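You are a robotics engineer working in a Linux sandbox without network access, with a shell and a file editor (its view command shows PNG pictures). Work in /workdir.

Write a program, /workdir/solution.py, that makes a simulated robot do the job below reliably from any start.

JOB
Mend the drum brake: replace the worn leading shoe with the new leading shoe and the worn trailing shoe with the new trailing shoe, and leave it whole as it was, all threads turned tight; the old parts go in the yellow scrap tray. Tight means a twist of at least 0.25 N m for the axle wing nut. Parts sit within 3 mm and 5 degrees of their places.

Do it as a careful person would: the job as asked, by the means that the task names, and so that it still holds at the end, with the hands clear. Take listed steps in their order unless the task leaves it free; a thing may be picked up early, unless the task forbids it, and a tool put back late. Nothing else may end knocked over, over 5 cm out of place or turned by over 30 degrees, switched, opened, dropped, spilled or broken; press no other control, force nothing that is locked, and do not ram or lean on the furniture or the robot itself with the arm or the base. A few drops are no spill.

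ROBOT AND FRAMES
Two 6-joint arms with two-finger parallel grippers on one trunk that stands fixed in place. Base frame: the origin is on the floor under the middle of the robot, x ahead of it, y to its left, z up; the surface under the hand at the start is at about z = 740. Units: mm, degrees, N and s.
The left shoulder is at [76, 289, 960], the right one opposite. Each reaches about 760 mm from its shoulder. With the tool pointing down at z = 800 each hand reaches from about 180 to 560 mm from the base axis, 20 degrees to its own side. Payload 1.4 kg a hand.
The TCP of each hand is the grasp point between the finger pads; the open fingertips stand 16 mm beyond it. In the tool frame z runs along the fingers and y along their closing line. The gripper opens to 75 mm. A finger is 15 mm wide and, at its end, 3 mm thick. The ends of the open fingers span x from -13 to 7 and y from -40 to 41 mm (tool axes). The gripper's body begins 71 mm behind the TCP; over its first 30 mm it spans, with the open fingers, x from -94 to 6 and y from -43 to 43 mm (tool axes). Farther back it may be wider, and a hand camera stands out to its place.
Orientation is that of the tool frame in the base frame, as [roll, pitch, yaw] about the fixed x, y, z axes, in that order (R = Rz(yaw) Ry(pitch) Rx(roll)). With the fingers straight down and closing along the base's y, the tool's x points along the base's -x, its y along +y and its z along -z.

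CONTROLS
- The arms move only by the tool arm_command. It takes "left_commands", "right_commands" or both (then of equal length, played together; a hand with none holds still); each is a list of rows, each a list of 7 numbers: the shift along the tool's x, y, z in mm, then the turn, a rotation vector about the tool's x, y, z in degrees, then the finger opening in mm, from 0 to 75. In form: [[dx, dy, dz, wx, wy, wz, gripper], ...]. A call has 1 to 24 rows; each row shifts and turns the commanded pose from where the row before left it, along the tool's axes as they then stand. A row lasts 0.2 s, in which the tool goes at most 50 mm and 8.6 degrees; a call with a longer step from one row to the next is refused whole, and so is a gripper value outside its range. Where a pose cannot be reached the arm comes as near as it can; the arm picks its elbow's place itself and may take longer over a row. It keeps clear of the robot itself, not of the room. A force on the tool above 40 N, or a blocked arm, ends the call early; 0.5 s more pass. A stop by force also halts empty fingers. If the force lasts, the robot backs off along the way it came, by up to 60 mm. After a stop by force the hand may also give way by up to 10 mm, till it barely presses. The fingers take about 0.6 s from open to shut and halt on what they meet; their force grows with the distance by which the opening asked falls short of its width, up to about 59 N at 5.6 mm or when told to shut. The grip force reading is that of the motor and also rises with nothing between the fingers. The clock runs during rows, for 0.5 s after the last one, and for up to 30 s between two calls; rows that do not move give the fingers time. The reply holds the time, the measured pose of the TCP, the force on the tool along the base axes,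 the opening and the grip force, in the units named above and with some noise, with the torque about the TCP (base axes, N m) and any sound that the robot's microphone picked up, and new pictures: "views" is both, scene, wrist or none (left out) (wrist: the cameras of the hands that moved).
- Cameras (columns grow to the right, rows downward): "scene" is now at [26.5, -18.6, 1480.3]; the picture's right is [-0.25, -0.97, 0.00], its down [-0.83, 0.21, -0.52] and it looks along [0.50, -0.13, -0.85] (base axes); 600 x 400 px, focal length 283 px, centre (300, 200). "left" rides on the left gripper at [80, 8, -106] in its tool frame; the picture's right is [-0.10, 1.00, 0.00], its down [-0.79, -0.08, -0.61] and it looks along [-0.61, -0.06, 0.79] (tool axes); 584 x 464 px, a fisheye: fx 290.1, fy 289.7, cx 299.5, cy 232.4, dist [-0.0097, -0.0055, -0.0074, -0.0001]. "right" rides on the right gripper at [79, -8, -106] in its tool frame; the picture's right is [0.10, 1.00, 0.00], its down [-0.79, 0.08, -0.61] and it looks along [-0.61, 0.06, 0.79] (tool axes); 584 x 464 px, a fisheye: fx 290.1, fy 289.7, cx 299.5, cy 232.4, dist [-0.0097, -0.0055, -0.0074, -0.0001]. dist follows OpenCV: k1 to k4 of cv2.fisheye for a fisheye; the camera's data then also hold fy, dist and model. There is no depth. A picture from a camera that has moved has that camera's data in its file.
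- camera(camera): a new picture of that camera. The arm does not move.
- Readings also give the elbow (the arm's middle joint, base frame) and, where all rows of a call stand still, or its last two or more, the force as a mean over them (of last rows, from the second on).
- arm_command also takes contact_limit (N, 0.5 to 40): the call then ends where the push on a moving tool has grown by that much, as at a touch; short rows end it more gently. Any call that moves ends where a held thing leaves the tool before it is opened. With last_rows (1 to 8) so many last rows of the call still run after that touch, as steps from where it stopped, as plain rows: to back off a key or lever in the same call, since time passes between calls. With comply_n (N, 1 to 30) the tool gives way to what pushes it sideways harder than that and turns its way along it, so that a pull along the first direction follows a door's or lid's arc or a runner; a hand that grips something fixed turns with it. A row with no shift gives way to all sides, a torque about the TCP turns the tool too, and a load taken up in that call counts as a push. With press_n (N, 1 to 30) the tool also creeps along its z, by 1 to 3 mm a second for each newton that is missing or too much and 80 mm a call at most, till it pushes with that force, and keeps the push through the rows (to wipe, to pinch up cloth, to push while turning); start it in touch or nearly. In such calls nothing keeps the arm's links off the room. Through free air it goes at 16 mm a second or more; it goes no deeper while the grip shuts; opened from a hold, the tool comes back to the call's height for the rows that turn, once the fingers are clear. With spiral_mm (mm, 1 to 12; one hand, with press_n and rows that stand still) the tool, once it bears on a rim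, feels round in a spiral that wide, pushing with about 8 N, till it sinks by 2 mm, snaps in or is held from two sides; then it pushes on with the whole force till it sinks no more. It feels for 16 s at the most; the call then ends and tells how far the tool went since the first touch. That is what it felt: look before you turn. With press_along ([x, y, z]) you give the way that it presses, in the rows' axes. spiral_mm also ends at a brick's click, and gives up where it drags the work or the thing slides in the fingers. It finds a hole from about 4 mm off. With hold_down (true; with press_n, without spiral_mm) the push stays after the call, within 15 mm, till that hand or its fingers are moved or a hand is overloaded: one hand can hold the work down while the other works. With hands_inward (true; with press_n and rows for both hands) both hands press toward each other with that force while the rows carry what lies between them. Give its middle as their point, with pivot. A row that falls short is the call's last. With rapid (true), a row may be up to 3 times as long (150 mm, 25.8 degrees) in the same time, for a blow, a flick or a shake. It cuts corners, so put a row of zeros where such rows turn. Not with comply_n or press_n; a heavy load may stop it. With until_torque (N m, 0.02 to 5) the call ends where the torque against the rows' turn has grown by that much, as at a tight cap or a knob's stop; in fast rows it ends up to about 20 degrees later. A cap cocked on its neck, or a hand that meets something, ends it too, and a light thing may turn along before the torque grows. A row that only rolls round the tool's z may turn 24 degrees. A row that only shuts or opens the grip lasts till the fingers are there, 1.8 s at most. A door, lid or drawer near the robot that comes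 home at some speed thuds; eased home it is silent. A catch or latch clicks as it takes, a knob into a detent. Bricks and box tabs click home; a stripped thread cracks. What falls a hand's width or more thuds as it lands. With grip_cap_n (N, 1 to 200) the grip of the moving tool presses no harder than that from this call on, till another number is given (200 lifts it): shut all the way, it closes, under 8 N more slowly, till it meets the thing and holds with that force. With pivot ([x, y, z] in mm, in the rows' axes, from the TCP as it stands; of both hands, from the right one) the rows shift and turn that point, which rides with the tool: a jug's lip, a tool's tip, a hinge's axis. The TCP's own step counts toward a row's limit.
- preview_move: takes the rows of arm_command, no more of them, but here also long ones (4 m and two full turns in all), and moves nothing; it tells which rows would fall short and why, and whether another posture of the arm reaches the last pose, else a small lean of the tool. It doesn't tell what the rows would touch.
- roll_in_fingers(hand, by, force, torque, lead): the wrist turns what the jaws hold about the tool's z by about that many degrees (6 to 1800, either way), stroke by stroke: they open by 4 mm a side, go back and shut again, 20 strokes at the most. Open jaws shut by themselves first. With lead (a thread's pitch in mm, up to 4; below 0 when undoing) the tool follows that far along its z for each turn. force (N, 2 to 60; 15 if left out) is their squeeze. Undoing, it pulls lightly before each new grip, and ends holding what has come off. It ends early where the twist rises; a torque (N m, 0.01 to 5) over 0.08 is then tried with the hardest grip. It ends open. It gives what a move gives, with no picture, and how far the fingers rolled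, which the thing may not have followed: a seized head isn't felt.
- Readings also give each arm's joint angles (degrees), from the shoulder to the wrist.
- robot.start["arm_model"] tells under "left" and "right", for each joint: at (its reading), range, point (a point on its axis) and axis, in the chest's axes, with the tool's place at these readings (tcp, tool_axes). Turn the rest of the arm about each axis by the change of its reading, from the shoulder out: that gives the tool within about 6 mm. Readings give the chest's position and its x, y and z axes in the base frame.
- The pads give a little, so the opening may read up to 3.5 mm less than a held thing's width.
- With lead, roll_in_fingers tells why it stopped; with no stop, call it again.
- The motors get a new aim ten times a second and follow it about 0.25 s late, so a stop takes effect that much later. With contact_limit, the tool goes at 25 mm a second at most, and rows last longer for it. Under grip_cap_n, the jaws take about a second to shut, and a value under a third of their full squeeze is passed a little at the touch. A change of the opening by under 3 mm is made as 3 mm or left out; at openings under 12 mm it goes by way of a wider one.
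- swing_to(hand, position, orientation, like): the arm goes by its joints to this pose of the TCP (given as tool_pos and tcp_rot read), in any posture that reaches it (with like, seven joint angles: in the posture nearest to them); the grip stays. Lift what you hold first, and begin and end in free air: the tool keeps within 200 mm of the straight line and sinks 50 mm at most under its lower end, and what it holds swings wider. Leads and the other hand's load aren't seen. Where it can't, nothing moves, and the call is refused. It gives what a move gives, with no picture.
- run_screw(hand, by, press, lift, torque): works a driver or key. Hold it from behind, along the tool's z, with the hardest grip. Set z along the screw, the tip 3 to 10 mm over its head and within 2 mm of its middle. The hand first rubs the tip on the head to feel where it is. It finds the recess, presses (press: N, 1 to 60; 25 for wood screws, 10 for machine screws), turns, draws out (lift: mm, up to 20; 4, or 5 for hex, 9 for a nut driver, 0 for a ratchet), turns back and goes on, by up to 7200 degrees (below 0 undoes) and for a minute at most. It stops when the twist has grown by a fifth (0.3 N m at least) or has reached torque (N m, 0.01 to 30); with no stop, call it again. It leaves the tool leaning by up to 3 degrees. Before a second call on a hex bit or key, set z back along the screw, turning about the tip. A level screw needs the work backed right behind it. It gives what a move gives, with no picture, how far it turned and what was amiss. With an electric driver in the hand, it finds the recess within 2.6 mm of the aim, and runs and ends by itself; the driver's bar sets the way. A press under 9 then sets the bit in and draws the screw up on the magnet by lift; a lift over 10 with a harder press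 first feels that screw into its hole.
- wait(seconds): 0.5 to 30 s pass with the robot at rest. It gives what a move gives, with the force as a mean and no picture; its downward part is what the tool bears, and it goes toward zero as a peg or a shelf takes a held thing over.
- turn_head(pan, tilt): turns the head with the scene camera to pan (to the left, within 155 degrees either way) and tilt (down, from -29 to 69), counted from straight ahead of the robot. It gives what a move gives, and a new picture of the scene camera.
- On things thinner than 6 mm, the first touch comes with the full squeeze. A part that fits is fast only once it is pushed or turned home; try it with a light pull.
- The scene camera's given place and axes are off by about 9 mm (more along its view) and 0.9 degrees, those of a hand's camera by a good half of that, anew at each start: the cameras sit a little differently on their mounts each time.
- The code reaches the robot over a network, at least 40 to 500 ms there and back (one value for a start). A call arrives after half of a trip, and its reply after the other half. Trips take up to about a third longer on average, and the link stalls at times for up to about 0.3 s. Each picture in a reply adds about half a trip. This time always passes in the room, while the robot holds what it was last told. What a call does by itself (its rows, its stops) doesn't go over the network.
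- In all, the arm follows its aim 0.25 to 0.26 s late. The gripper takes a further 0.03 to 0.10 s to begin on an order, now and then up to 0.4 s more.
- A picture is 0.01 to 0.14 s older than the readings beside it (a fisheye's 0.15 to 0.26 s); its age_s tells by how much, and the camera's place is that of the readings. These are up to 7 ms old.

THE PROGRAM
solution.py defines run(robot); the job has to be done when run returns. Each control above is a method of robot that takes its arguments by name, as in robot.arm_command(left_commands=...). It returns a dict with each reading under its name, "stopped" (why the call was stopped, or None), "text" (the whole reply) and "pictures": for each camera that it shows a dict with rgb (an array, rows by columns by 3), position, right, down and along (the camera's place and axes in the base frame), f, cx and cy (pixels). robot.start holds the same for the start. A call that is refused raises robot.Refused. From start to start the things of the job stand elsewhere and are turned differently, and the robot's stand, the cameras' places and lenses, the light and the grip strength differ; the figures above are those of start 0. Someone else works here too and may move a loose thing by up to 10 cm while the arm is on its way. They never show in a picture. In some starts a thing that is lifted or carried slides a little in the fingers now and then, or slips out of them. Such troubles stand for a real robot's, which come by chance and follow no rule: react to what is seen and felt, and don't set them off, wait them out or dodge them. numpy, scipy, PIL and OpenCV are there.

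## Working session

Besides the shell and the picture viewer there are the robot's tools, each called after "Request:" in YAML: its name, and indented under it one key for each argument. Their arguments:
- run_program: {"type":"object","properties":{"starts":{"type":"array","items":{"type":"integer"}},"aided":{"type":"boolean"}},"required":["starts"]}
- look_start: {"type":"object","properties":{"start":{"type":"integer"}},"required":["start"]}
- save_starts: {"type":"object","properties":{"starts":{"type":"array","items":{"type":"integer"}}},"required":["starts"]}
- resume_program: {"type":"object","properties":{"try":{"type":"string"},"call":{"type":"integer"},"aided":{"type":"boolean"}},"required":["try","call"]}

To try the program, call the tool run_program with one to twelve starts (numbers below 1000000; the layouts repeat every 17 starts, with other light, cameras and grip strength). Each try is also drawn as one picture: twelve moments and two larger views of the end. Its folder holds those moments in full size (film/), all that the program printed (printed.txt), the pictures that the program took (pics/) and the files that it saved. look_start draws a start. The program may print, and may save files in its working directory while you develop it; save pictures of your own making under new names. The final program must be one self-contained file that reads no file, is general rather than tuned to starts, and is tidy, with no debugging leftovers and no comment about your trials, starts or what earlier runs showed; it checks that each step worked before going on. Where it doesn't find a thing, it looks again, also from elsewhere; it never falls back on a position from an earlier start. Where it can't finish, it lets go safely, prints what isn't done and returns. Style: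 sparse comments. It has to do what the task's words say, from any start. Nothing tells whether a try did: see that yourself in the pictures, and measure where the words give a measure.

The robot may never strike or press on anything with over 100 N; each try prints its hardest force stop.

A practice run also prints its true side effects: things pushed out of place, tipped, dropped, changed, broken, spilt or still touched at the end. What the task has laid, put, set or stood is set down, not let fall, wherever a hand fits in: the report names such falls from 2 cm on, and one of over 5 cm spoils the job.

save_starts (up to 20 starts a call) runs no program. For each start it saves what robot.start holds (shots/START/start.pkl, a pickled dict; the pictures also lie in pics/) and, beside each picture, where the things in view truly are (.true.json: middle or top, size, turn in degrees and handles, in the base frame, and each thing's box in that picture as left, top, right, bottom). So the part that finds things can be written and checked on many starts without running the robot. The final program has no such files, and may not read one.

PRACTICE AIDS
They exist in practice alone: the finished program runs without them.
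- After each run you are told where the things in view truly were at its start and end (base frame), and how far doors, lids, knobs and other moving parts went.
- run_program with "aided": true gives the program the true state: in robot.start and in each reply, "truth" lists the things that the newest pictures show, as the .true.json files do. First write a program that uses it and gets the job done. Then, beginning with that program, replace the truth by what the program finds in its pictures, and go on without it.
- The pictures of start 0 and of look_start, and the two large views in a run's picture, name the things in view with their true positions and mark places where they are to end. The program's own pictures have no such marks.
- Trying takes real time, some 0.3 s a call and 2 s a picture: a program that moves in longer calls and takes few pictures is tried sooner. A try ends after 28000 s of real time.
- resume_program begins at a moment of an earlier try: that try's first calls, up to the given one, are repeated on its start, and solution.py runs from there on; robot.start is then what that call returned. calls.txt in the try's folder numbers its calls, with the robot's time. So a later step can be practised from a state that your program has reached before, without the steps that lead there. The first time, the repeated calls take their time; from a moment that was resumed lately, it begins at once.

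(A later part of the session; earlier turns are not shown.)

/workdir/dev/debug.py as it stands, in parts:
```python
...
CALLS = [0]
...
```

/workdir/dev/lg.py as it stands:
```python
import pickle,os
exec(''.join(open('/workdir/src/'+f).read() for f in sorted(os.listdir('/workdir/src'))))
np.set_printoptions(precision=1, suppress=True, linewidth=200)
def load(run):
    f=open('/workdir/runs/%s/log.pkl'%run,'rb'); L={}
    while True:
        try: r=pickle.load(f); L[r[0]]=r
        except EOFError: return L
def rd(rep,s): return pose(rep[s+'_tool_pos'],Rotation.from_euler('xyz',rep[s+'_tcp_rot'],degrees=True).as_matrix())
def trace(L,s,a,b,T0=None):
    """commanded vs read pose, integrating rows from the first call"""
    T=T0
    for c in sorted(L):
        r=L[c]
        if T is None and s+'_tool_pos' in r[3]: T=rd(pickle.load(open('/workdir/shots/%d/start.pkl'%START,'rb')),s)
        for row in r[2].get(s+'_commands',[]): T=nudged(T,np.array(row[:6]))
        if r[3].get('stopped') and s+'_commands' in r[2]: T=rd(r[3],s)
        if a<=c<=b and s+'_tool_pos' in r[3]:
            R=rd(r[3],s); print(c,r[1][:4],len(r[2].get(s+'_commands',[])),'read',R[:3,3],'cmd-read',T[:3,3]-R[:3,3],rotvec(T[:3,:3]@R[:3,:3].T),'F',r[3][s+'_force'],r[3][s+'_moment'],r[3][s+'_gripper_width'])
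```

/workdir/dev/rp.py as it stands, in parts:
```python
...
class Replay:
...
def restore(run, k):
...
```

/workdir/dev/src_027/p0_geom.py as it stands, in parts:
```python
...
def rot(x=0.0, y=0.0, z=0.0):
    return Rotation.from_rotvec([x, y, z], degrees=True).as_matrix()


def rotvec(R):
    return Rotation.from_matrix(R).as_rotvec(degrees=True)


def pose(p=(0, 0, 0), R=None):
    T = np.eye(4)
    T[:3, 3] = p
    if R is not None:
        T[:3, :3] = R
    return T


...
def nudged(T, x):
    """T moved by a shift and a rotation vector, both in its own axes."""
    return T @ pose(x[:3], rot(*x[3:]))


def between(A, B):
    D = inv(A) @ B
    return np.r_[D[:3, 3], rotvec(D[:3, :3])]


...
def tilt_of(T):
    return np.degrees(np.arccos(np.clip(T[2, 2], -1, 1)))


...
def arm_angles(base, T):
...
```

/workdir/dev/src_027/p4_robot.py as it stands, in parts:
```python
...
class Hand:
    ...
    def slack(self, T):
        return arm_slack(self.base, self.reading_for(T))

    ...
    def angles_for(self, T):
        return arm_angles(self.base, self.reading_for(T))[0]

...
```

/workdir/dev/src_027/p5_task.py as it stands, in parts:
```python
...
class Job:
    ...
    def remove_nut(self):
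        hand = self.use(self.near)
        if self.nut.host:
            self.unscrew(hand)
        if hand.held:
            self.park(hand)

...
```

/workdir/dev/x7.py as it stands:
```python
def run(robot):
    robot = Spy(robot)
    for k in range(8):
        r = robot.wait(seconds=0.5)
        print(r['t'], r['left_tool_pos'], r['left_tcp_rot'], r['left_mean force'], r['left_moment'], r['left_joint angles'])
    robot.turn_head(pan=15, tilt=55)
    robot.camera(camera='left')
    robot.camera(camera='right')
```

```bash
cd /workdir && cat > /tmp/e3.py <<'E'
SRC='/workdir/dev/src_027'
exec(open('/workdir/dev/rp.py').read())
_report=lambda *a,**k:None
job=restore('027_start111',1)
f=Hand.follow
def follow(self,path,*a,**k):
    r=f(self,path,*a,**k)
    if CALLS[0]%12<2 or CALLS[0]>172: print(CALLS[0],'err',between(self.pose,path[-1]),'slack %.1f'%self.slack(path[-1]),'want',self.angles_for(path[-1])[1:4],'is',self.angles[1:4],'trim',self.trim,'lean %.0f'%(180-tilt_of(path[-1])))
    return r
Hand.follow=follow
try: job.remove_nut()
except Exception as e: print(repr(e))
print(job.belief.x[job.left.index])
L=job.robot.L
for c in (186,187,190,193): print(L[c][3]['left_joint angles'])
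print(L[190][3]['text'][-700:])
E
python3 /tmp/e3.py | grep -v "^  " | sed 's/  */ /g'
```

```text
37 err [-0.2 1. -0.2 0.3 -0.2 0.1] slack 16.6 want [59.4 29.1 75.5] is [58.9 30.1 74.8] trim [0. 0. 0. 0. 0. 0.] lean 22
49 err [-0.5 -0. -0.1 -0.3 -0.2 -0.5] slack 14.5 want [60.3 27.3 77.5] is [60.1 27.6 77.2] trim [0. 0. 0. 0. 0. 0.] lean 22
61 err [-1.6 1.4 -1.8 0.1 -0.4 0. ] slack 13.8 want [60.5 26.6 77.8] is [60.1 27.7 77.2] trim [0. 0. 0. 0. 0. 0.] lean 22
72 err [-0.2 1.8 0.2 0.2 0.1 0.1] slack 14.7 want [60. 27.4 77. ] is [58.9 29.5 75.8] trim [ 0.1 0.1 -0.4 0.2 0.1 -0. ] lean 22
97 err [-2.1 -0.3 -0.5 -0.5 -0.1 -0.6] slack 13.3 want [60.4 26.1 78.6] is [59.3 28.6 76.9] trim [ 0.1 0.5 -1.1 0.6 0.3 -0.2] lean 22
109 err [-0. 1.7 1.3 0.2 0.2 -0.1] slack 12.7 want [60.7 25.4 78.9] is [59.3 27.8 77.5] trim [ 0.1 0.5 -1.1 0.6 0.3 -0.2] lean 22
120 err [-1.7 2.8 -0.6 -0.3 -0.2 -0.2] slack 11.9 want [61. 24.7 79.4] is [60.2 26.4 78.8] trim [ 0.1 1. -2. 1.3 0.2 -0.2] lean 22
121 err [-3.6 3.6 -2.9 -0.5 -0.4 0. ] slack 11.9 want [61. 24.7 79.4] is [60.2 27.1 78.5] trim [ 0.1 1.3 -2. 1.5 0.2 -0.1] lean 22
132 err [-10.9 5.5 -10.3 -1.5 -1.5 0.7] slack 12.0 want [60.9 24.7 79.4] is [61. 27.3 78.9] trim [ 0.2 2. -2. 2. 0.2 -0.3] lean 22
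133 err [-10.6 6.6 -11. -1.5 -1.4 0.6] slack 12.0 want [60.9 24.7 79.4] is [60.5 28.4 78.2] trim [ 0.2 2. -2. 2. 0.2 -0.3] lean 22
144 err [-11.9 6.4 -12. -1.7 -1.6 0.6] slack 12.3 want [60.7 25.1 79.4] is [60.5 28.6 78.5] trim [ 0.3 2. -2. 2. 0.3 -0.4] lean 22
145 err [-11.3 6.9 -11.6 -1.5 -1.5 0.7] slack 12.3 want [60.7 25.1 79.4] is [60.2 29.1 78.1] trim [ 0.2 2. -2. 2. 0.2 -0.3] lean 22
156 err [-10.7 5.9 -11.4 -1.3 -1.4 0.5] slack 13.5 want [60. 26.3 78.3] is [59.7 29.9 77. ] trim [ 0.4 2. -2. 2. 0.4 -0.3] lean 22
157 err [-11.9 5.9 -12.4 -1.5 -1.3 0.6] slack 13.5 want [60. 26.3 78.3] is [59.6 30.4 76.7] trim [ 0.4 2. -2. 2. 0.4 -0.3] lean 22
168 err [-11. 5.7 -11.3 -1.3 -1.5 0.7] slack 13.1 want [60.2 25.9 78.7] is [59.9 29.5 77.4] trim [ 0.4 2. -2. 2. 0.5 -0.5] lean 22
169 err [-11.7 6.8 -14.4 -1.5 -1.4 0.5] slack 13.1 want [60.2 25.9 78.7] is [59.8 30.4 76.7] trim [ 0.4 2. -2. 2. 0.5 -0.5] lean 22
175 err [ -9.5 5.9 -11.6 -0.8 -1.1 0.4] slack 14.6 want [59.4 27.3 77.4] is [58.4 32.2 74.8] trim [ 0.4 2. -2. 2. 0.5 -0.5] lean 22
176 err [ -9.6 5.7 -11.3 -1. -1. 0.5] slack 14.6 want [59.4 27.3 77.4] is [58.6 31.7 75.2] trim [ 0.4 2. -2. 2. 0.6 -0.6] lean 22
177 err [-12.7 6. -14.4 -1.4 -1.4 0.4] slack 14.6 want [59.4 27.3 77.4] is [58.8 32.2 75.1] trim [ 0.5 2. -2. 2. 0.6 -0.6] lean 22
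178 err [-12.4 5.7 -14.5 -1.2 -1.4 0.6] slack 14.6 want [59.4 27.3 77.4] is [58.9 32.1 75. ] trim [ 0.5 2. -2. 2. 0.5 -0.6] lean 22
179 err [-12.5 6.3 -14.9 -1.4 -1.5 0.6] slack 14.6 want [59.4 27.3 77.4] is [59.1 31.9 75.3] trim [ 0.4 2. -2. 2. 0.6 -0.6] lean 22
180 err [-13.6 6.7 -16.3 -1.3 -1.6 0.6] slack 14.6 want [59.4 27.3 77.4] is [58.8 32.7 74.7] trim [ 0.4 2. -2. 2. 0.5 -0.6] lean 22
181 err [-11. 5.8 -12.4 -1.5 -1.3 0.5] slack 14.6 want [59.4 27.3 77.4] is [59.1 31.1 75.9] trim [ 0.5 2. -2. 2. 0.6 -0.6] lean 22
183 err [-11.2 -0.4 -8.6 -0.2 -1.4 -0.6] slack 12.2 want [60.6 24.9 79.6] is [59.7 29.2 77.1] trim [ 0.5 2. -2. 2. 0.6 -0.6] lean 22
184 err [ -4.8 0.2 -10.9 -0.2 0.1 -0.1] slack 13.2 want [60. 26. 80.1] is [59.2 30.3 76.4] trim [ 0.5 2. -2. 2. 0.6 -0.6] lean 21
185 err [-1.3 0.2 -0.3 -0.5 0.5 0.1] slack 16.7 want [59.7 29.2 77.1] is [58.1 32.5 74.7] trim [ 0.5 2. -2. 2. 0.6 -0.6] lean 21
187 err [ -9.7 6.1 -11.5 -0.9 -1. 0.5] slack 13.3 want [60. 26.1 78.5] is [58.8 31.4 75.8] trim [ 0.5 2. -2. 2. 0.6 -0.6] lean 22
188 err [-10.8 5.6 -12.2 -1.2 -1.2 0.4] slack 13.3 want [60. 26.1 78.5] is [59.4 30.5 76.5] trim [ 0.5 2. -2. 2. 0.6 -0.7] lean 22
189 err [-11.7 5.7 -13.8 -1.2 -1.4 0.5] slack 13.3 want [60. 26.1 78.5] is [59.5 30.7 76.3] trim [ 0.5 2. -2. 2. 0.6 -0.6] lean 22
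190 err [-12.9 7.5 -15.2 -1.5 -1.4 0.6] slack 13.3 want [60. 26.1 78.5] is [59.1 31.8 75.8] trim [ 0.5 2. -2. 2. 0.6 -0.6] lean 22
191 err [-11.4 6.3 -12.9 -1.2 -1.3 0.4] slack 13.3 want [60. 26.1 78.5] is [59.2 31. 76.2] trim [ 0.5 2. -2. 2. 0.6 -0.7] lean 22
192 err [-13.3 6.2 -14.2 -1.5 -1.4 0.6] slack 13.3 want [60. 26.1 78.5] is [59.3 31.3 76.2] trim [ 0.5 2. -2. 2. 0.6 -0.6] lean 22
193 err [-12.8 7.1 -15.5 -1.3 -1.3 0.5] slack 13.3 want [60. 26.1 78.5] is [58.9 32.2 75.4] trim [ 0.5 2. -2. 2. 0.5 -0.6] lean 22
Mishap('the left hand is held up')
[ 0.9 -0.4 0.2 -0.3 0.9 -2.2 -0.4 2. -1.5 0.1 0.5 0.2]
[34.8, 58.5, 0.0, 47.5, 61.3, 106.7, 48.5]
[30.2, 58.8, 0.0, 45.2, 62.0, 74.9, -41.7]
[30.1, 59.1, 0.0, 45.6, 62.0, 74.6, -41.8]
[30.1, 59.0, 0.0, 45.9, 61.6, 74.7, -42.0]
[-177.7, 20.1, 106.6]
left_force: [1.1, -0.7, 0.0]
left_moment: [0.03, 0.01, -0.04]
left_gripper_width: 70.4
left_grip_force: 0.1
left_joint angles: [30.1, 59.1, 0.0, 45.6, 62.0, 74.6, -41.8]
left_elbow: [273.0, 176.2, 1095.9]
right_tool_pos: [326.3, -297.5, 999.9]
right_tcp_rot: [-179.9, -1.8, -180.0]
right_force: [0.5, -0.3, 0.4]
right_moment: [0.01, -0.01, 0.0]
right_gripper_width: 75.0
right_grip_force: 0.1
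right_joint angles: [0.5, 10.0, 0.0, 89.5, 82.3, 90.0, 0.5]
right_elbow: [126.1, -299.0, 1219.9]
left joints allow a turn about the tool's z of: [70.0, -160.0]
chest position: [0.1, 0.1, 960.0]
chest axes: [[1.0, 0.0, 0.0], [0.0, 1.0, 0.0], [0.0, 0.0, 1.0]]
head pan, tilt: [0.1, 59.9]
```

```bash
cd /workdir && cat > /tmp/e4.py <<'E'
exec(open('/workdir/dev/lg.py').read())
for run,s in (('027_start111','left'),('026_start1','left'),('027_start104','left'),('026_start4','right'),('027_start107','left')):
    L=load(run); base=np.array([60,300*(1 if s=='left' else -1),960.])
    T=None; print(run)
    for c in sorted(L):
        if c>165: break
        _,n,k,r=L[c]
        if s+'_tool_pos' not in r: continue
        rows=k.get(s+'_commands',[])
        if T is None:
            if c<22: continue
            T=rd(r,s); continue
        mn=999
        for row in rows:
            T=nudged(T,np.array(row[:6])); mn=min(mn,arm_angles(base,T)[0][2])
        if len(rows)>12 and (c<60 or c>95 or run!='027_start111') and (run=='027_start111' or c%4==0):
            R=rd(r,s); (qa,sa),(qb,sb)=arm_angles(base,T),arm_angles(base,R)
            print(c,len(rows),'minq2 %.1f'%mn,'cmd-read',T[:3,3]-R[:3,3],rotvec(T[:3,:3]@R[:3,:3].T),'span %.1f %.1f'%(sa,sb),'q2 %.1f'%qb[2], [x for x in r if 'reach' in x])
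E
python3 /tmp/e4.py | sed 's/  */ /g'
```

```text
027_start111
39 17 minq2 26.6 cmd-read [-1. -0.9 0.8] [0.1 0.1 0.3] span 502.3 501.7 q2 27.3 []
45 17 minq2 27.0 cmd-read [-0.9 -0.8 2. ] [-0.2 0.1 0.6] span 501.9 501.1 q2 27.8 []
49 17 minq2 26.9 cmd-read [-0.1 -0.5 1.9] [ 0.2 -0.3 0.5] span 502.0 501.4 q2 27.6 []
53 17 minq2 26.8 cmd-read [-0.5 -1.3 0.8] [-0.3 0.2 1. ] span 502.1 500.5 q2 28.4 []
59 17 minq2 26.4 cmd-read [ 0.7 -0.5 3.8] [ 0.1 -0.2 0.7] span 502.5 500.5 q2 28.4 []
97 17 minq2 24.6 cmd-read [ 2.3 -0.7 3.8] [0.1 0. 0.6] span 504.3 500.4 q2 28.6 []
103 17 minq2 24.4 cmd-read [ 2.7 -0.5 4.1] [-0.2 -0. 0.9] span 504.4 500.8 q2 28.2 []
107 17 minq2 24.3 cmd-read [ 2.3 -0.3 2.6] [0.1 0.1 0.8] span 504.5 500.6 q2 28.3 []
111 17 minq2 24.2 cmd-read [ 1.7 -0.8 0.7] [-0.3 0.5 0.9] span 504.6 501.2 q2 27.8 []
117 17 minq2 24.0 cmd-read [ 3.5 -0.4 3.8] [-0. -0.2 0.7] span 504.8 501.0 q2 28.0 []
127 17 minq2 23.1 cmd-read [4.9 4.8 4. ] [ 1.8 -0.6 0.2] span 505.7 501.4 q2 27.6 []
137 17 minq2 23.0 cmd-read [4. 4.4 2.8] [ 1.3 -0. 0.5] span 505.8 501.1 q2 27.9 []
141 13 minq2 22.7 cmd-read [ 3.8 -0.8 2.9] [ 0. 0.3 -0.1] span 506.0 500.3 q2 28.6 []
149 17 minq2 23.1 cmd-read [5. 5.5 4.8] [ 1.6 -0.3 0.1] span 505.6 500.7 q2 28.3 []
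151 15 minq2 23.9 cmd-read [ 4.1 -1. 4.3] [-0.4 0.3 -0.3] span 505.0 499.2 q2 29.6 []
159 17 minq2 23.0 cmd-read [4.5 5.4 3.3] [1.4 0.4 0.4] span 505.8 499.7 q2 29.1 []
163 15 minq2 23.5 cmd-read [ 3.8 -0.7 4.4] [-0.2 0.5 -0.4] span 505.3 498.8 q2 29.9 []
026_start1
40 17 minq2 28.0 cmd-read [-0.9 -0.5 -2. ] [-0.2 0.5 0.8] span 500.7 499.9 q2 29.0 []
56 17 minq2 28.3 cmd-read [ 0.4 0.3 -1.4] [ 0.2 -0.1 0.8] span 500.4 499.8 q2 29.0 []
96 17 minq2 28.7 cmd-read [ 0.2 0.2 -0.5] [ 0.3 -0.4 0.8] span 500.0 500.0 q2 28.9 []
100 17 minq2 28.6 cmd-read [ 0.2 -0.1 -2.5] [ 0.4 -0.4 0.9] span 500.1 500.5 q2 28.5 []
116 17 minq2 28.2 cmd-read [ 1.6 -0.3 -1.3] [ 0.3 -0.5 0.8] span 500.6 500.1 q2 28.8 []
027_start104
80 17 minq2 39.1 cmd-read [-3.1 -2.3 1.3] [-0.4 -0.1 0.4] span 486.3 488.3 q2 37.9 []
84 17 minq2 39.0 cmd-read [-2.3 -2.1 0.9] [ 0.1 -0.2 0.8] span 486.4 487.3 q2 38.6 []
88 17 minq2 38.9 cmd-read [-2.7 -2.5 2.3] [-0.3 -0.2 0.8] span 486.5 488.0 q2 38.2 []
108 17 minq2 38.5 cmd-read [-0.4 -1.6 4.1] [ 0.1 -0.8 0.6] span 487.2 488.0 q2 38.2 []
112 17 minq2 38.4 cmd-read [-0.8 -1.2 2.5] [ 0.5 -0.8 0.7] span 487.3 488.2 q2 38.0 []
116 17 minq2 38.3 cmd-read [ 0.4 -1.3 4.8] [ 0.4 -1.1 0.8] span 487.4 488.0 q2 38.1 []
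128 17 minq2 37.3 cmd-read [ 0.2 -2.8 2. ] [ 0.4 -0.8 0.9] span 488.9 488.6 q2 37.7 []
132 17 minq2 37.2 cmd-read [-0.4 -2.8 5. ] [ 0.4 -0.9 0.5] span 489.1 489.0 q2 37.4 []
026_start4
52 17 minq2 47.5 cmd-read [ 0.4 1.1 -3.2] [0.1 0.2 0.8] span 472.2 471.6 q2 48.0 []
56 17 minq2 47.4 cmd-read [ 0.6 1.7 -2.6] [0.2 0.2 0.7] span 472.3 471.2 q2 48.3 []
76 17 minq2 47.2 cmd-read [ 0.9 -0.4 -2.8] [-0.7 0.1 0.8] span 472.7 470.9 q2 48.4 []
80 17 minq2 47.2 cmd-read [ 1.1 0.5 -2.5] [-0.3 0.3 0.6] span 472.8 470.4 q2 48.7 []
92 17 minq2 46.8 cmd-read [-0.1 2.8 -1.4] [0.4 0.5 0.7] span 473.5 471.5 q2 48.1 []
96 17 minq2 46.7 cmd-read [-0.3 2.3 -3.5] [-0.3 0.5 0.5] span 473.7 471.3 q2 48.2 []
100 17 minq2 46.6 cmd-read [-0.1 2.6 -3.4] [-0. 0.5 0.7] span 473.8 471.6 q2 48.1 []
120 17 minq2 46.3 cmd-read [-0.4 1.5 -2.8] [0.2 0.4 0.7] span 474.3 473.6 q2 46.9 []
124 17 minq2 46.3 cmd-read [-0.5 1.7 -3.4] [0.1 0.4 0.6] span 474.4 473.7 q2 46.9 []
128 17 minq2 46.2 cmd-read [-0.2 1.9 -3.5] [0.2 0.6 0.7] span 474.5 472.9 q2 47.3 []
148 17 minq2 46.1 cmd-read [-0.6 1.6 -5.1] [0.4 0.6 0.2] span 474.8 474.7 q2 46.3 []
027_start107
60 17 minq2 52.3 cmd-read [-1.9 -0.7 1.1] [-0.1 0.1 0.6] span 463.2 463.8 q2 52.2 []
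64 17 minq2 52.2 cmd-read [-2.3 -0.5 0.5] [-0.3 0. 0.4] span 463.3 465.1 q2 51.5 []
68 17 minq2 52.1 cmd-read [-3.7 -0.8 0.8] [-0.2 0.3 0.1] span 463.4 465.1 q2 51.5 []
88 17 minq2 52.0 cmd-read [-3.4 -0.6 -1.1] [-0.2 0.3 0.5] span 463.6 465.4 q2 51.3 []
92 17 minq2 52.0 cmd-read [-3.3 -1.2 -1.1] [-0.6 0.6 0.9] span 463.8 464.7 q2 51.7 []
160 15 minq2 41.4 cmd-read [-1.1 -0.6 1.4] [-0.3 0.2 -0.4] span 458.5 458.7 q2 54.7 []
164 17 minq2 70.3 cmd-read [-1.6 0.4 -6.8] [-0.5 0. -0.2] span 415.7 419.2 q2 71.5 []
```

```bash
cd /workdir && cat > /tmp/e5.py <<'E'
exec(open('/workdir/dev/lg.py').read())
import glob
for d in sorted(glob.glob('/workdir/runs/02[267]_start*')):
  run=d.split('/')[-1]
  if not os.path.exists(d+'/log.pkl'): continue
  L=load(run)
  for s in('left','right'):
    base=np.array([60,300*(1 if s=='left' else -1),960.])
    T=None; out=[]
    for c in sorted(L):
        _,n,k,r=L[c]
        if s+'_tool_pos' not in r: continue
        rows=k.get(s+'_commands',[])
        if T is None or r.get('stopped'): T=rd(r,s); continue
        for row in rows: T=nudged(T,np.array(row[:6]))
        if rows:
            (qa,sa),(qb,sb)=arm_angles(base,T),arm_angles(base,rd(r,s))
            out.append((sa,sb,r[s+'_joint angles'][3],c))
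    out=np.array(out); out=out[np.argsort(-out[:,0])]
    print(run,s,'max read %.1f'%out[:,1].max(),'min elbow',out[:,2].min(),' top cmd:',out[[0,2,5,10,20]][:,[0,1,3]].round(1).tolist())
E
python3 /tmp/e5.py; python3 - <<'E'
import pickle
s=pickle.load(open('/workdir/shots/0/start.pkl','rb'))
for j in s['arm_model']['left']['joints'] if 'joints' in s['arm_model']['left'] else s['arm_model']['left']: print(j)
E
```

```text
at
range
point
axis
slides
tcp
tool_axesTraceback (most recent call last):
  File "/tmp/e5.py", line 20, in <module>
    print(run,s,'max read %.1f'%out[:,1].max(),'min elbow',out[:,2].min(),' top cmd:',out[[0,2,5,10,20]][:,[0,1,3]].round(1).tolist())
                                                                                      ~~~^^^^^^^^^^^^^^^
IndexError: index 5 is out of bounds for axis 0 with size 5
```

```bash
cd /workdir && sed -i 's/out=np.array(out); out=/\n    if len(out)<25: continue\n    out=np.array(out); out=/' /tmp/e5.py && python3 /tmp/e5.py; python3 - <<'E'
import pickle
s=pickle.load(open('/workdir/shots/0/start.pkl','rb'))
print(s['arm_model']['left']['range'],s['arm_model']['left']['at'])
E
```

```text
022_start3 right max read 516.4 min elbow 13.5  top cmd: [[496.5, 497.3, 4.0], [468.8, 467.1, 157.0], [467.5, 464.7, 148.0], [465.6, 464.5, 153.0], [464.6, 462.9, 123.0]]
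022_start8 left max read 500.5 min elbow 42.3  top cmd: [[499.1, 499.0, 281.0], [488.9, 489.9, 562.0], [483.2, 483.0, 358.0], [482.0, 482.2, 495.0], [480.5, 480.7, 558.0]]
022_start8 right max read 508.9 min elbow 32.6  top cmd: [[509.7, 508.3, 309.0], [508.0, 508.9, 233.0], [502.6, 503.2, 236.0], [499.8, 501.3, 241.0], [410.4, 410.2, 10.0]]
026_start1 left max read 513.8 min elbow 24.8  top cmd: [[511.9, 513.8, 159.0], [510.3, 511.1, 269.0], [510.2, 510.7, 33.0], [508.3, 509.3, 211.0], [507.3, 508.8, 276.0]]
026_start1 right max read 512.3 min elbow 28.3  top cmd: [[510.9, 512.3, 306.0], [507.7, 508.1, 225.0], [505.8, 506.4, 303.0], [502.5, 503.1, 235.0], [412.8, 412.9, 250.0]]
026_start4 left max read 510.9 min elbow 30.2  top cmd: [[510.3, 510.6, 311.0], [509.6, 510.8, 314.0], [509.2, 510.0, 318.0], [507.8, 508.2, 378.0], [506.3, 506.3, 390.0]]
026_start4 right max read 497.1 min elbow 45.0  top cmd: [[497.5, 497.1, 4.0], [484.6, 484.7, 7.0], [479.5, 474.3, 508.0], [476.5, 471.1, 683.0], [476.2, 470.4, 513.0]]
027_start102 left max read 515.4 min elbow 21.0  top cmd: [[515.0, 512.9, 378.0], [515.0, 515.0, 380.0], [514.4, 512.7, 383.0], [513.6, 511.8, 374.0], [510.4, 509.4, 388.0]]
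027_start102 right max read 497.5 min elbow 44.8  top cmd: [[498.1, 497.5, 4.0], [487.4, 488.5, 161.0], [485.5, 485.3, 317.0], [483.7, 483.2, 160.0], [480.8, 480.4, 148.0]]
027_start104 left max read 506.4 min elbow 36.2  top cmd: [[507.6, 506.4, 273.0], [499.1, 497.9, 189.0], [493.8, 491.9, 154.0], [491.2, 490.8, 162.0], [490.9, 491.1, 130.0]]
027_start104 right max read 511.3 min elbow 29.7  top cmd: [[510.5, 511.3, 302.0], [506.8, 507.0, 237.0], [504.3, 504.6, 4.0], [503.4, 502.2, 307.0], [499.2, 499.2, 316.0]]
027_start105 left max read 510.5 min elbow 30.9  top cmd: [[511.9, 510.5, 269.0], [510.8, 509.9, 273.0], [510.6, 508.7, 274.0], [507.9, 508.5, 284.0], [502.5, 503.6, 349.0]]
027_start105 right max read 505.2 min elbow 37.5  top cmd: [[504.0, 505.2, 207.0], [476.9, 473.2, 489.0], [469.6, 466.1, 492.0], [466.7, 464.7, 148.0], [464.3, 460.4, 661.0]]
027_start107 left max read 507.1 min elbow 35.5  top cmd: [[501.8, 507.1, 510.0], [491.1, 490.5, 11.0], [476.8, 482.5, 453.0], [473.6, 475.9, 416.0], [468.7, 470.3, 144.0]]
027_start107 right max read 513.3 min elbow 25.7  top cmd: [[512.5, 513.3, 4.0], [510.4, 511.5, 221.0], [501.7, 500.6, 234.0], [499.2, 499.0, 298.0], [452.6, 451.6, 249.0]]
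027_start109 left max read 511.6 min elbow 29.2  top cmd: [[510.7, 511.6, 358.0], [510.2, 509.4, 361.0], [508.9, 507.7, 372.0], [507.5, 507.3, 381.0], [504.5, 503.5, 291.0]]
027_start109 right max read 495.2 min elbow 46.7  top cmd: [[494.4, 495.2, 4.0], [485.4, 485.0, 166.0], [480.5, 479.9, 141.0], [477.4, 477.2, 150.0], [476.6, 476.9, 142.0]]
027_start111 left max read 513.0 min elbow 26.6  top cmd: [[520.1, 513.0, 215.0], [515.8, 509.9, 398.0], [515.6, 508.6, 214.0], [513.1, 510.9, 521.0], [510.6, 507.5, 487.0]]
027_start111 right max read 511.4 min elbow 29.3  top cmd: [[510.8, 510.3, 354.0], [509.4, 510.0, 276.0], [506.9, 507.0, 357.0], [500.1, 498.6, 291.0], [495.0, 494.7, 284.0]]
[[-148.0, 173.0], [-88.0, 118.0], [0.0, 0.0], [2.0, 175.0], [-88.0, 88.0], [2.0, 178.0], [-118.0, 118.0]] [34.64, 22.41, 0.01, 80.69, 77.05, 90.29, 34.67]
```

```bash
cd /workdir && cat > /tmp/e6.py <<'E'
exec(open('/workdir/dev/lg.py').read())
def rule(name,T,r):
    r=np.array(r[:6])
    if name=='mine': return nudged(T,r)
    if name=='turnfirst': return T@pose(R=rot(*r[3:]))@pose(r[:3])
    if name=='screw': return T@pose(R=rot(*r[3:]/2))@pose(r[:3])@pose(R=rot(*r[3:]/2))
    if name=='round1': return nudged(T,np.round(r,1))
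    if name=='round2': return nudged(T,np.round(r,2))
for run,s in (('027_start111','left'),('027_start104','left'),('026_start4','right'),('027_start107','left'),('027_start102','right'),('027_start105','right')):
  L=load(run); base=np.array([60,300*(1 if s=='left' else -1),960.])
  print(run)
  for name in ('mine','turnfirst','screw','round1'):
    T=None; out=[]
    for c in sorted(L):
        _,n,k,r=L[c]
        if s+'_tool_pos' not in r: continue
        rows=k.get(s+'_commands',[])
        if T is None or r.get('stopped'):
            T=rd(r,s); 
            if out: break
            continue
        for row in rows: T=rule(name,T,row)
        if rows:
            R=rd(r,s); out.append(np.r_[c,T[:3,3]-R[:3,3],rotvec(T[:3,:3]@R[:3,:3].T)])
    out=np.array(out)
    print('  ',name.ljust(9),*[np.median(out[(out[:,0]>a)&(out[:,0]<b)],0)[1:] for a,b in((22,50),(60,90),(110,145))])
E
python3 /tmp/e6.py | sed 's/  */ /g'
```

```text
027_start111
 mine [ 1.4 0.1 -3. 0.2 0.2 0.3] [ 2.2 0. -3.2 0.2 0.2 0.1] [ 4.9 -0.7 -1.1 0.1 0.1 0. ]
 turnfirst [-53.8 -14.1 11. 0.2 0.2 0.3] [-34.7 -19.2 10.7 0.2 0.2 0.1] [ -7.2 -26.5 13.8 0.1 0.1 0. ]
 screw [-25.8 -7.2 4.1 0.2 0.2 0.3] [-15.6 -9.7 3.8 0.2 0.2 0.1] [ -0.7 -13.1 6.1 0.1 0.1 0. ]
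 round1 [ 1.2 0.4 -3.6 0.4 0.3 0.7] [ 1.5 0.9 -4.2 -0.1 3.5 1.3] [ 1.1 0.4 -2.1 0.2 6.4 1.9]
027_start104
 mine [ 2.2 1.3 -0.3 0.1 -0.3 0.4] [ 0.7 -0.4 0.5 -0. -0.4 0.4] [ 1.9 -2.3 2. 0.1 -0.6 0.4]
 turnfirst [-47.6 -18.3 11.2 0.1 -0.3 0.4] [-38.1 -31.3 13. -0. -0.4 0.4] [-17.4 -52.7 16.3 0.1 -0.6 0.4]
 screw [-22.2 -8.7 5.5 0.1 -0.3 0.4] [-18.5 -15.7 6.8 -0. -0.4 0.4] [ -7.2 -27.1 9.2 0.1 -0.6 0.4]
 round1 [ 0.7 0.4 -0.3 0.6 0.2 -0.2] [ 1.5 0.3 -0.6 0.7 2.5 0.8] [ 2.7 1. -0.9 0.3 5.4 2.3]
026_start4
 mine [ 0.5 -0.1 -0.5 -0.2 -0.1 0. ] [-0.4 0.3 -1.1 -0.3 0.1 -0.1] [-1.4 0.4 -1.6 -0.1 0.2 -0.1]
 turnfirst [-31.6 20.7 20.7 -0.2 -0.1 0. ] [-20.2 26.8 19.8 -0.3 0.1 -0.1] [ 0.3 37.5 18.7 -0.1 0.2 -0.1]
 screw [-15.1 10.3 10.2 -0.2 -0.1 0. ] [-10.1 14. 9.4 -0.3 0.1 -0.1] [-0.4 19.4 8.6 -0.1 0.2 -0.1]
 round1 [-0.6 0.6 -0.4 0.1 -0.4 0.3] [-1.4 0. -0.7 2.4 -1.5 1. ] [-1.5 0.2 -0.3 6.2 -3.1 1.9]
027_start107
 mine [ 0.8 1.4 -3.1 0.1 0.2 0.2] [-0.1 1.4 -3.5 -0. 0.4 0.2] [-0.1 2.3 -4.1 -0. 0.5 0.2]
 turnfirst [-58.4 -12.4 5. 0.1 0.2 0.2] [-43.7 -17.8 4.7 -0. 0.4 0.2] [-19.9 -26.3 4. -0. 0.5 0.2]
 screw [-28.7 -5.4 1.1 0.1 0.2 0.2] [-21.4 -7.8 0.7 -0. 0.4 0.2] [ -9.6 -11.4 0. -0. 0.5 0.2]
 round1 [ 1.2 1.6 -4.5 0.5 0.2 1. ] [ 0.8 1.4 -3.2 0.5 1.2 1.5] [ 1.1 2.1 -3.7 -0.8 0.8 4.7]
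027_start102
 mine [ 0.2 1.4 -0.6 0.1 -0. 0.1] [ 0.3 0.6 -0.1 -0. -0.1 0. ] [ 1.1 0.8 -1.4 0.3 -0. 0.1]
 turnfirst [-50.6 20.2 19.5 0.1 -0. 0.1] [-34.2 23.8 20.2 -0. -0.1 0. ] [-5.7 29.3 19.2 0.3 -0. 0.1]
 screw [-24.9 10.8 9.5 0.1 -0. 0.1] [-16.5 12.4 10.2 -0. -0.1 0. ] [-2.2 16. 9. 0.3 -0. 0.1]
 round1 [-0.7 1.2 -1.4 0. 0.2 0.4] [-1.2 0.7 -0.6 -0.1 1. 1.2] [-1.4 2.2 -2.1 -1.9 5.2 2.5]
027_start105
 mine [-0.2 -0.7 -1.2 -0.1 0.2 -0. ] [-0.6 -1.5 -0.7 -0. 0.2 -0.1] [-0.2 -1.6 -1.8 -0. 0.2 -0. ]
 turnfirst [-36.7 24. 15.5 -0.1 0.2 -0. ] [-22.9 34.6 17.2 -0. 0.2 -0.1] [-0.3 51.8 17.6 -0. 0.2 -0. ]
 screw [-18.4 11.7 7.2 -0.1 0.2 -0. ] [-11.9 16.8 8.3 -0. 0.2 -0.1] [-0.5 25.6 8. -0. 0.2 -0. ]
 round1 [ 0. -1.2 -2.2 -0.1 -0.3 0.7] [ 0.1 -1.1 -1. 0.1 -2.9 0.6] [-0.7 -0.1 -1.6 0.3 -7.5 -0.3]
```

```bash
cd /workdir && sed -i "s/for name in ('mine','turnfirst','screw','round1')/for name in ('mine','round2','f32','euler','euler2')/; s/    if name=='round2'/    if name=='f32': return nudged(T,np.round(r,3))\n    if name=='euler': return T@pose(r[:3],Rotation.from_euler('xyz',r[3:],degrees=True).as_matrix())\n    if name=='euler2': return nudged(T,np.r_[r[:3]*(norm(r[:3])>0.3),r[3:]])\n    if name=='round2'/" /tmp/e6.py && python3 /tmp/e6.py | sed 's/  */ /g'
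```

```text
027_start111
 mine [ 1.4 0.1 -3. 0.2 0.2 0.3] [ 2.2 0. -3.2 0.2 0.2 0.1] [ 4.9 -0.7 -1.1 0.1 0.1 0. ]
 round2 [ 1.3 0.1 -2.9 0.2 0.2 0.3] [ 2.2 0.1 -3.2 0.2 0.1 0.2] [ 5. -0.8 -1.1 0.1 -0.2 0.2]
 f32 [ 1.4 0.1 -3. 0.2 0.2 0.3] [ 2.2 0. -3.2 0.2 0.2 0.1] [ 4.9 -0.7 -1.1 0.1 0.1 0. ]
 euler [-1. -1.9 -1.4 1.3 5.4 -0.1] [ 0.5 -2.6 -2.7 20.3 34.3 1.3] [ 1.9 -3. 9. 48. 74.8 2.7]
 euler2 [ 1. -0.6 -3. 0.2 0.2 0.3] [ 0.2 -3.2 -3.2 0.2 0.2 0.1] [ 0. -7.8 -1.2 0.1 0.1 0. ]
027_start104
 mine [ 2.2 1.3 -0.3 0.1 -0.3 0.4] [ 0.7 -0.4 0.5 -0. -0.4 0.4] [ 1.9 -2.3 2. 0.1 -0.6 0.4]
 round2 [ 2. 1.2 -0.2 0.1 -0.3 0.3] [ 0.5 -0.5 0.6 -0. -0.3 0.4] [ 1.9 -2.4 1.9 0.2 -0.5 0.5]
 f32 [ 2.2 1.3 -0.3 0.1 -0.3 0.4] [ 0.7 -0.4 0.5 -0. -0.4 0.4] [ 1.9 -2.3 2. 0.1 -0.7 0.4]
 euler [ 0.2 -0.4 1.1 0.3 4.2 -0.2] [ 0.3 -3. 1. 13.7 28.6 -1.2] [ 2.4 -5.6 -0.8 36.5 71. -3. ]
 euler2 [ 1.5 1. -0.2 0.1 -0.3 0.4] [-1.7 -4. 0.6 -0. -0.4 0.4] [-2.1 -9.4 2. 0.1 -0.6 0.4]
026_start4
 mine [ 0.5 -0.1 -0.5 -0.2 -0.1 0. ] [-0.4 0.3 -1.1 -0.3 0.1 -0.1] [-1.4 0.4 -1.6 -0.1 0.2 -0.1]
 round2 [ 0.5 -0. -0.4 -0.1 -0. 0. ] [-0.3 0.4 -1.2 -0.1 0.1 -0.1] [-1.3 0.6 -1.7 0.1 0.1 -0. ]
 f32 [ 0.5 -0.1 -0.4 -0.2 -0.1 0. ] [-0.5 0.3 -1.1 -0.3 0.1 -0. ] [-1.4 0.4 -1.6 -0.1 0.2 -0.1]
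 euler [-1. 1.7 0.5 -1.4 4.8 0.2] [ -1.7 2.3 -0.8 -16.2 33.4 -0.8] [ -0.4 3. -3.2 -39.3 77.3 -2.7]
 euler2 [ 1. -1. -0.4 -0.2 -0.1 0. ] [ 1.2 -3. -1.1 -0.3 0.1 -0.1] [ 2.3 -6.2 -1.5 -0.1 0.2 -0.1]
027_start107
 mine [ 0.8 1.4 -3.1 0.1 0.2 0.2] [-0.1 1.4 -3.5 -0. 0.4 0.2] [-0.1 2.3 -4.1 -0. 0.5 0.2]
 round2 [ 0.7 1.4 -3.2 0.2 0.3 0.2] [-0.3 1.5 -3.5 0. 0.3 0.2] [-0.4 2.5 -4.3 0. 0.3 0.2]
 f32 [ 0.8 1.4 -3.1 0.1 0.2 0.3] [-0.1 1.4 -3.5 -0. 0.4 0.2] [-0.1 2.3 -4.1 -0. 0.6 0.2]
 euler [-1. 0.4 -1.6 1.5 5.7 0. ] [-1.5 -0.3 -2.6 17.3 32.9 0.6] [ 0. -0.7 -5.8 43.3 76.7 1.3]
 euler2 [ 0.4 1.2 -3.1 0.1 0.2 0.2] [-1.8 -1.4 -3.6 -0. 0.4 0.2] [-3.6 -4.3 -4.3 -0. 0.5 0.2]
027_start102
 mine [ 0.2 1.4 -0.6 0.1 -0. 0.1] [ 0.3 0.6 -0.1 -0. -0.1 0. ] [ 1.1 0.8 -1.4 0.3 -0. 0.1]
 round2 [ 0.2 1.3 -0.5 0.1 -0. 0.1] [ 0.3 0.5 -0.2 0. 0. 0.1] [ 1.2 0.7 -1.8 0.3 0.2 0.1]
 f32 [ 0.2 1.4 -0.6 0.1 -0. 0.1] [ 0.3 0.6 -0.1 -0. -0.1 0. ] [ 1.1 0.8 -1.4 0.3 -0. 0.1]
 euler [-1.8 3.7 1.3 0.4 2.6 0.7] [ -1.4 2.9 0.6 -15.7 30.2 1.8] [ 1.1 3.9 -3.4 -43.7 76. 3.1]
 euler2 [ 0.9 0.6 -0.6 0.1 -0. 0.1] [ 2.6 -2.6 -0.1 -0. -0.1 0. ] [ 5.4 -5.6 -1.5 0.3 -0. 0.1]
027_start105
 mine [-0.2 -0.7 -1.2 -0.1 0.2 -0. ] [-0.6 -1.5 -0.7 -0. 0.2 -0.1] [-0.2 -1.6 -1.8 -0. 0.2 -0. ]
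 round2 [-0.2 -0.7 -1.3 -0.1 0.2 -0.1] [-0.5 -1.4 -0.9 0. 0.2 -0. ] [-0.2 -1.5 -2. 0.2 0.2 0.1]
 f32 [-0.2 -0.7 -1.2 -0.1 0.2 -0.1] [-0.6 -1.5 -0.7 -0. 0.2 -0.1] [-0.2 -1.6 -1.8 -0. 0.2 -0. ]
 euler [-1.4 0.5 -1.1 -2. 5.6 0.5] [ -1.8 -0.3 -1.7 -16.1 34.9 1.8] [ 0.1 0. -4.5 -38.8 78.2 3.7]
 euler2 [ 0.1 -1.4 -1.2 -0.1 0.2 -0. ] [ 0.9 -4.6 -0.7 -0. 0.2 -0.1] [ 3.4 -8.2 -1.8 -0. 0.2 -0. ]
```

```bash
cd /workdir && cat > /tmp/e7.py <<'E'
exec(open('/workdir/dev/rp.py').read())
for run,cs in (('027_start109',(222,226)),('027_start107',(509,512,528))):
    r=Replay(run,0)
    for c in cs: print(r.files[c], [ (t['name'],t['centre'],t['yaw'],t['tilt'],t['foot_top_z']) for t in r.L[c][3]['truth'] if 'spring' in t['name'] or 'nut' in t['name']])
print(Replay('027_start109',0).L[220][3]['text'][:200], [v for k,v in Replay('027_start109',0).L[220][3].items() if 'hear' in k])
E
python3 /tmp/e7.py; ls runs/027_start109/ov04[01].jpg
```

```text
/workdir/runs/027_start109/pics/259_right.png []
/workdir/runs/027_start109/pics/263_right.png []
/workdir/runs/027_start107/pics/563_left.png [('red horseshoe spring', [496.0, 64.0, 785.0], -84.0, 0, [780.0, 791.0]), ('axle wing nut', [402.0, 65.0, 749.0], 121.0, 90, [734.0, 765.0])]
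/workdir/runs/027_start107/pics/566_left.png [('red horseshoe spring', [496.0, 64.0, 785.0], -84.0, 0, [780.0, 791.0]), ('axle wing nut', [402.0, 65.0, 749.0], 121.0, 90, [734.0, 765.0])]
/workdir/runs/027_start107/pics/583_left.png [('red horseshoe spring', [496.0, 64.0, 785.0], -84.0, 0, [780.0, 791.0]), ('axle wing nut', [402.0, 65.0, 749.0], 121.0, 90, [734.0, 765.0])]
t: 450.9
left_tool_pos: [331.7, 285.1, 1000.1]
left_tcp_rot: [-177.7, -1.6, -178.1]
left_force: [0.3, -0.4, -0.1]
left_moment: [-0.04, 0.01, 0.0]
left_gripper_width: 75.0
left_grip_force: 0.1
left_joi ['thud']
runs/027_start109/ov040.jpg
runs/027_start109/ov041.jpg
```

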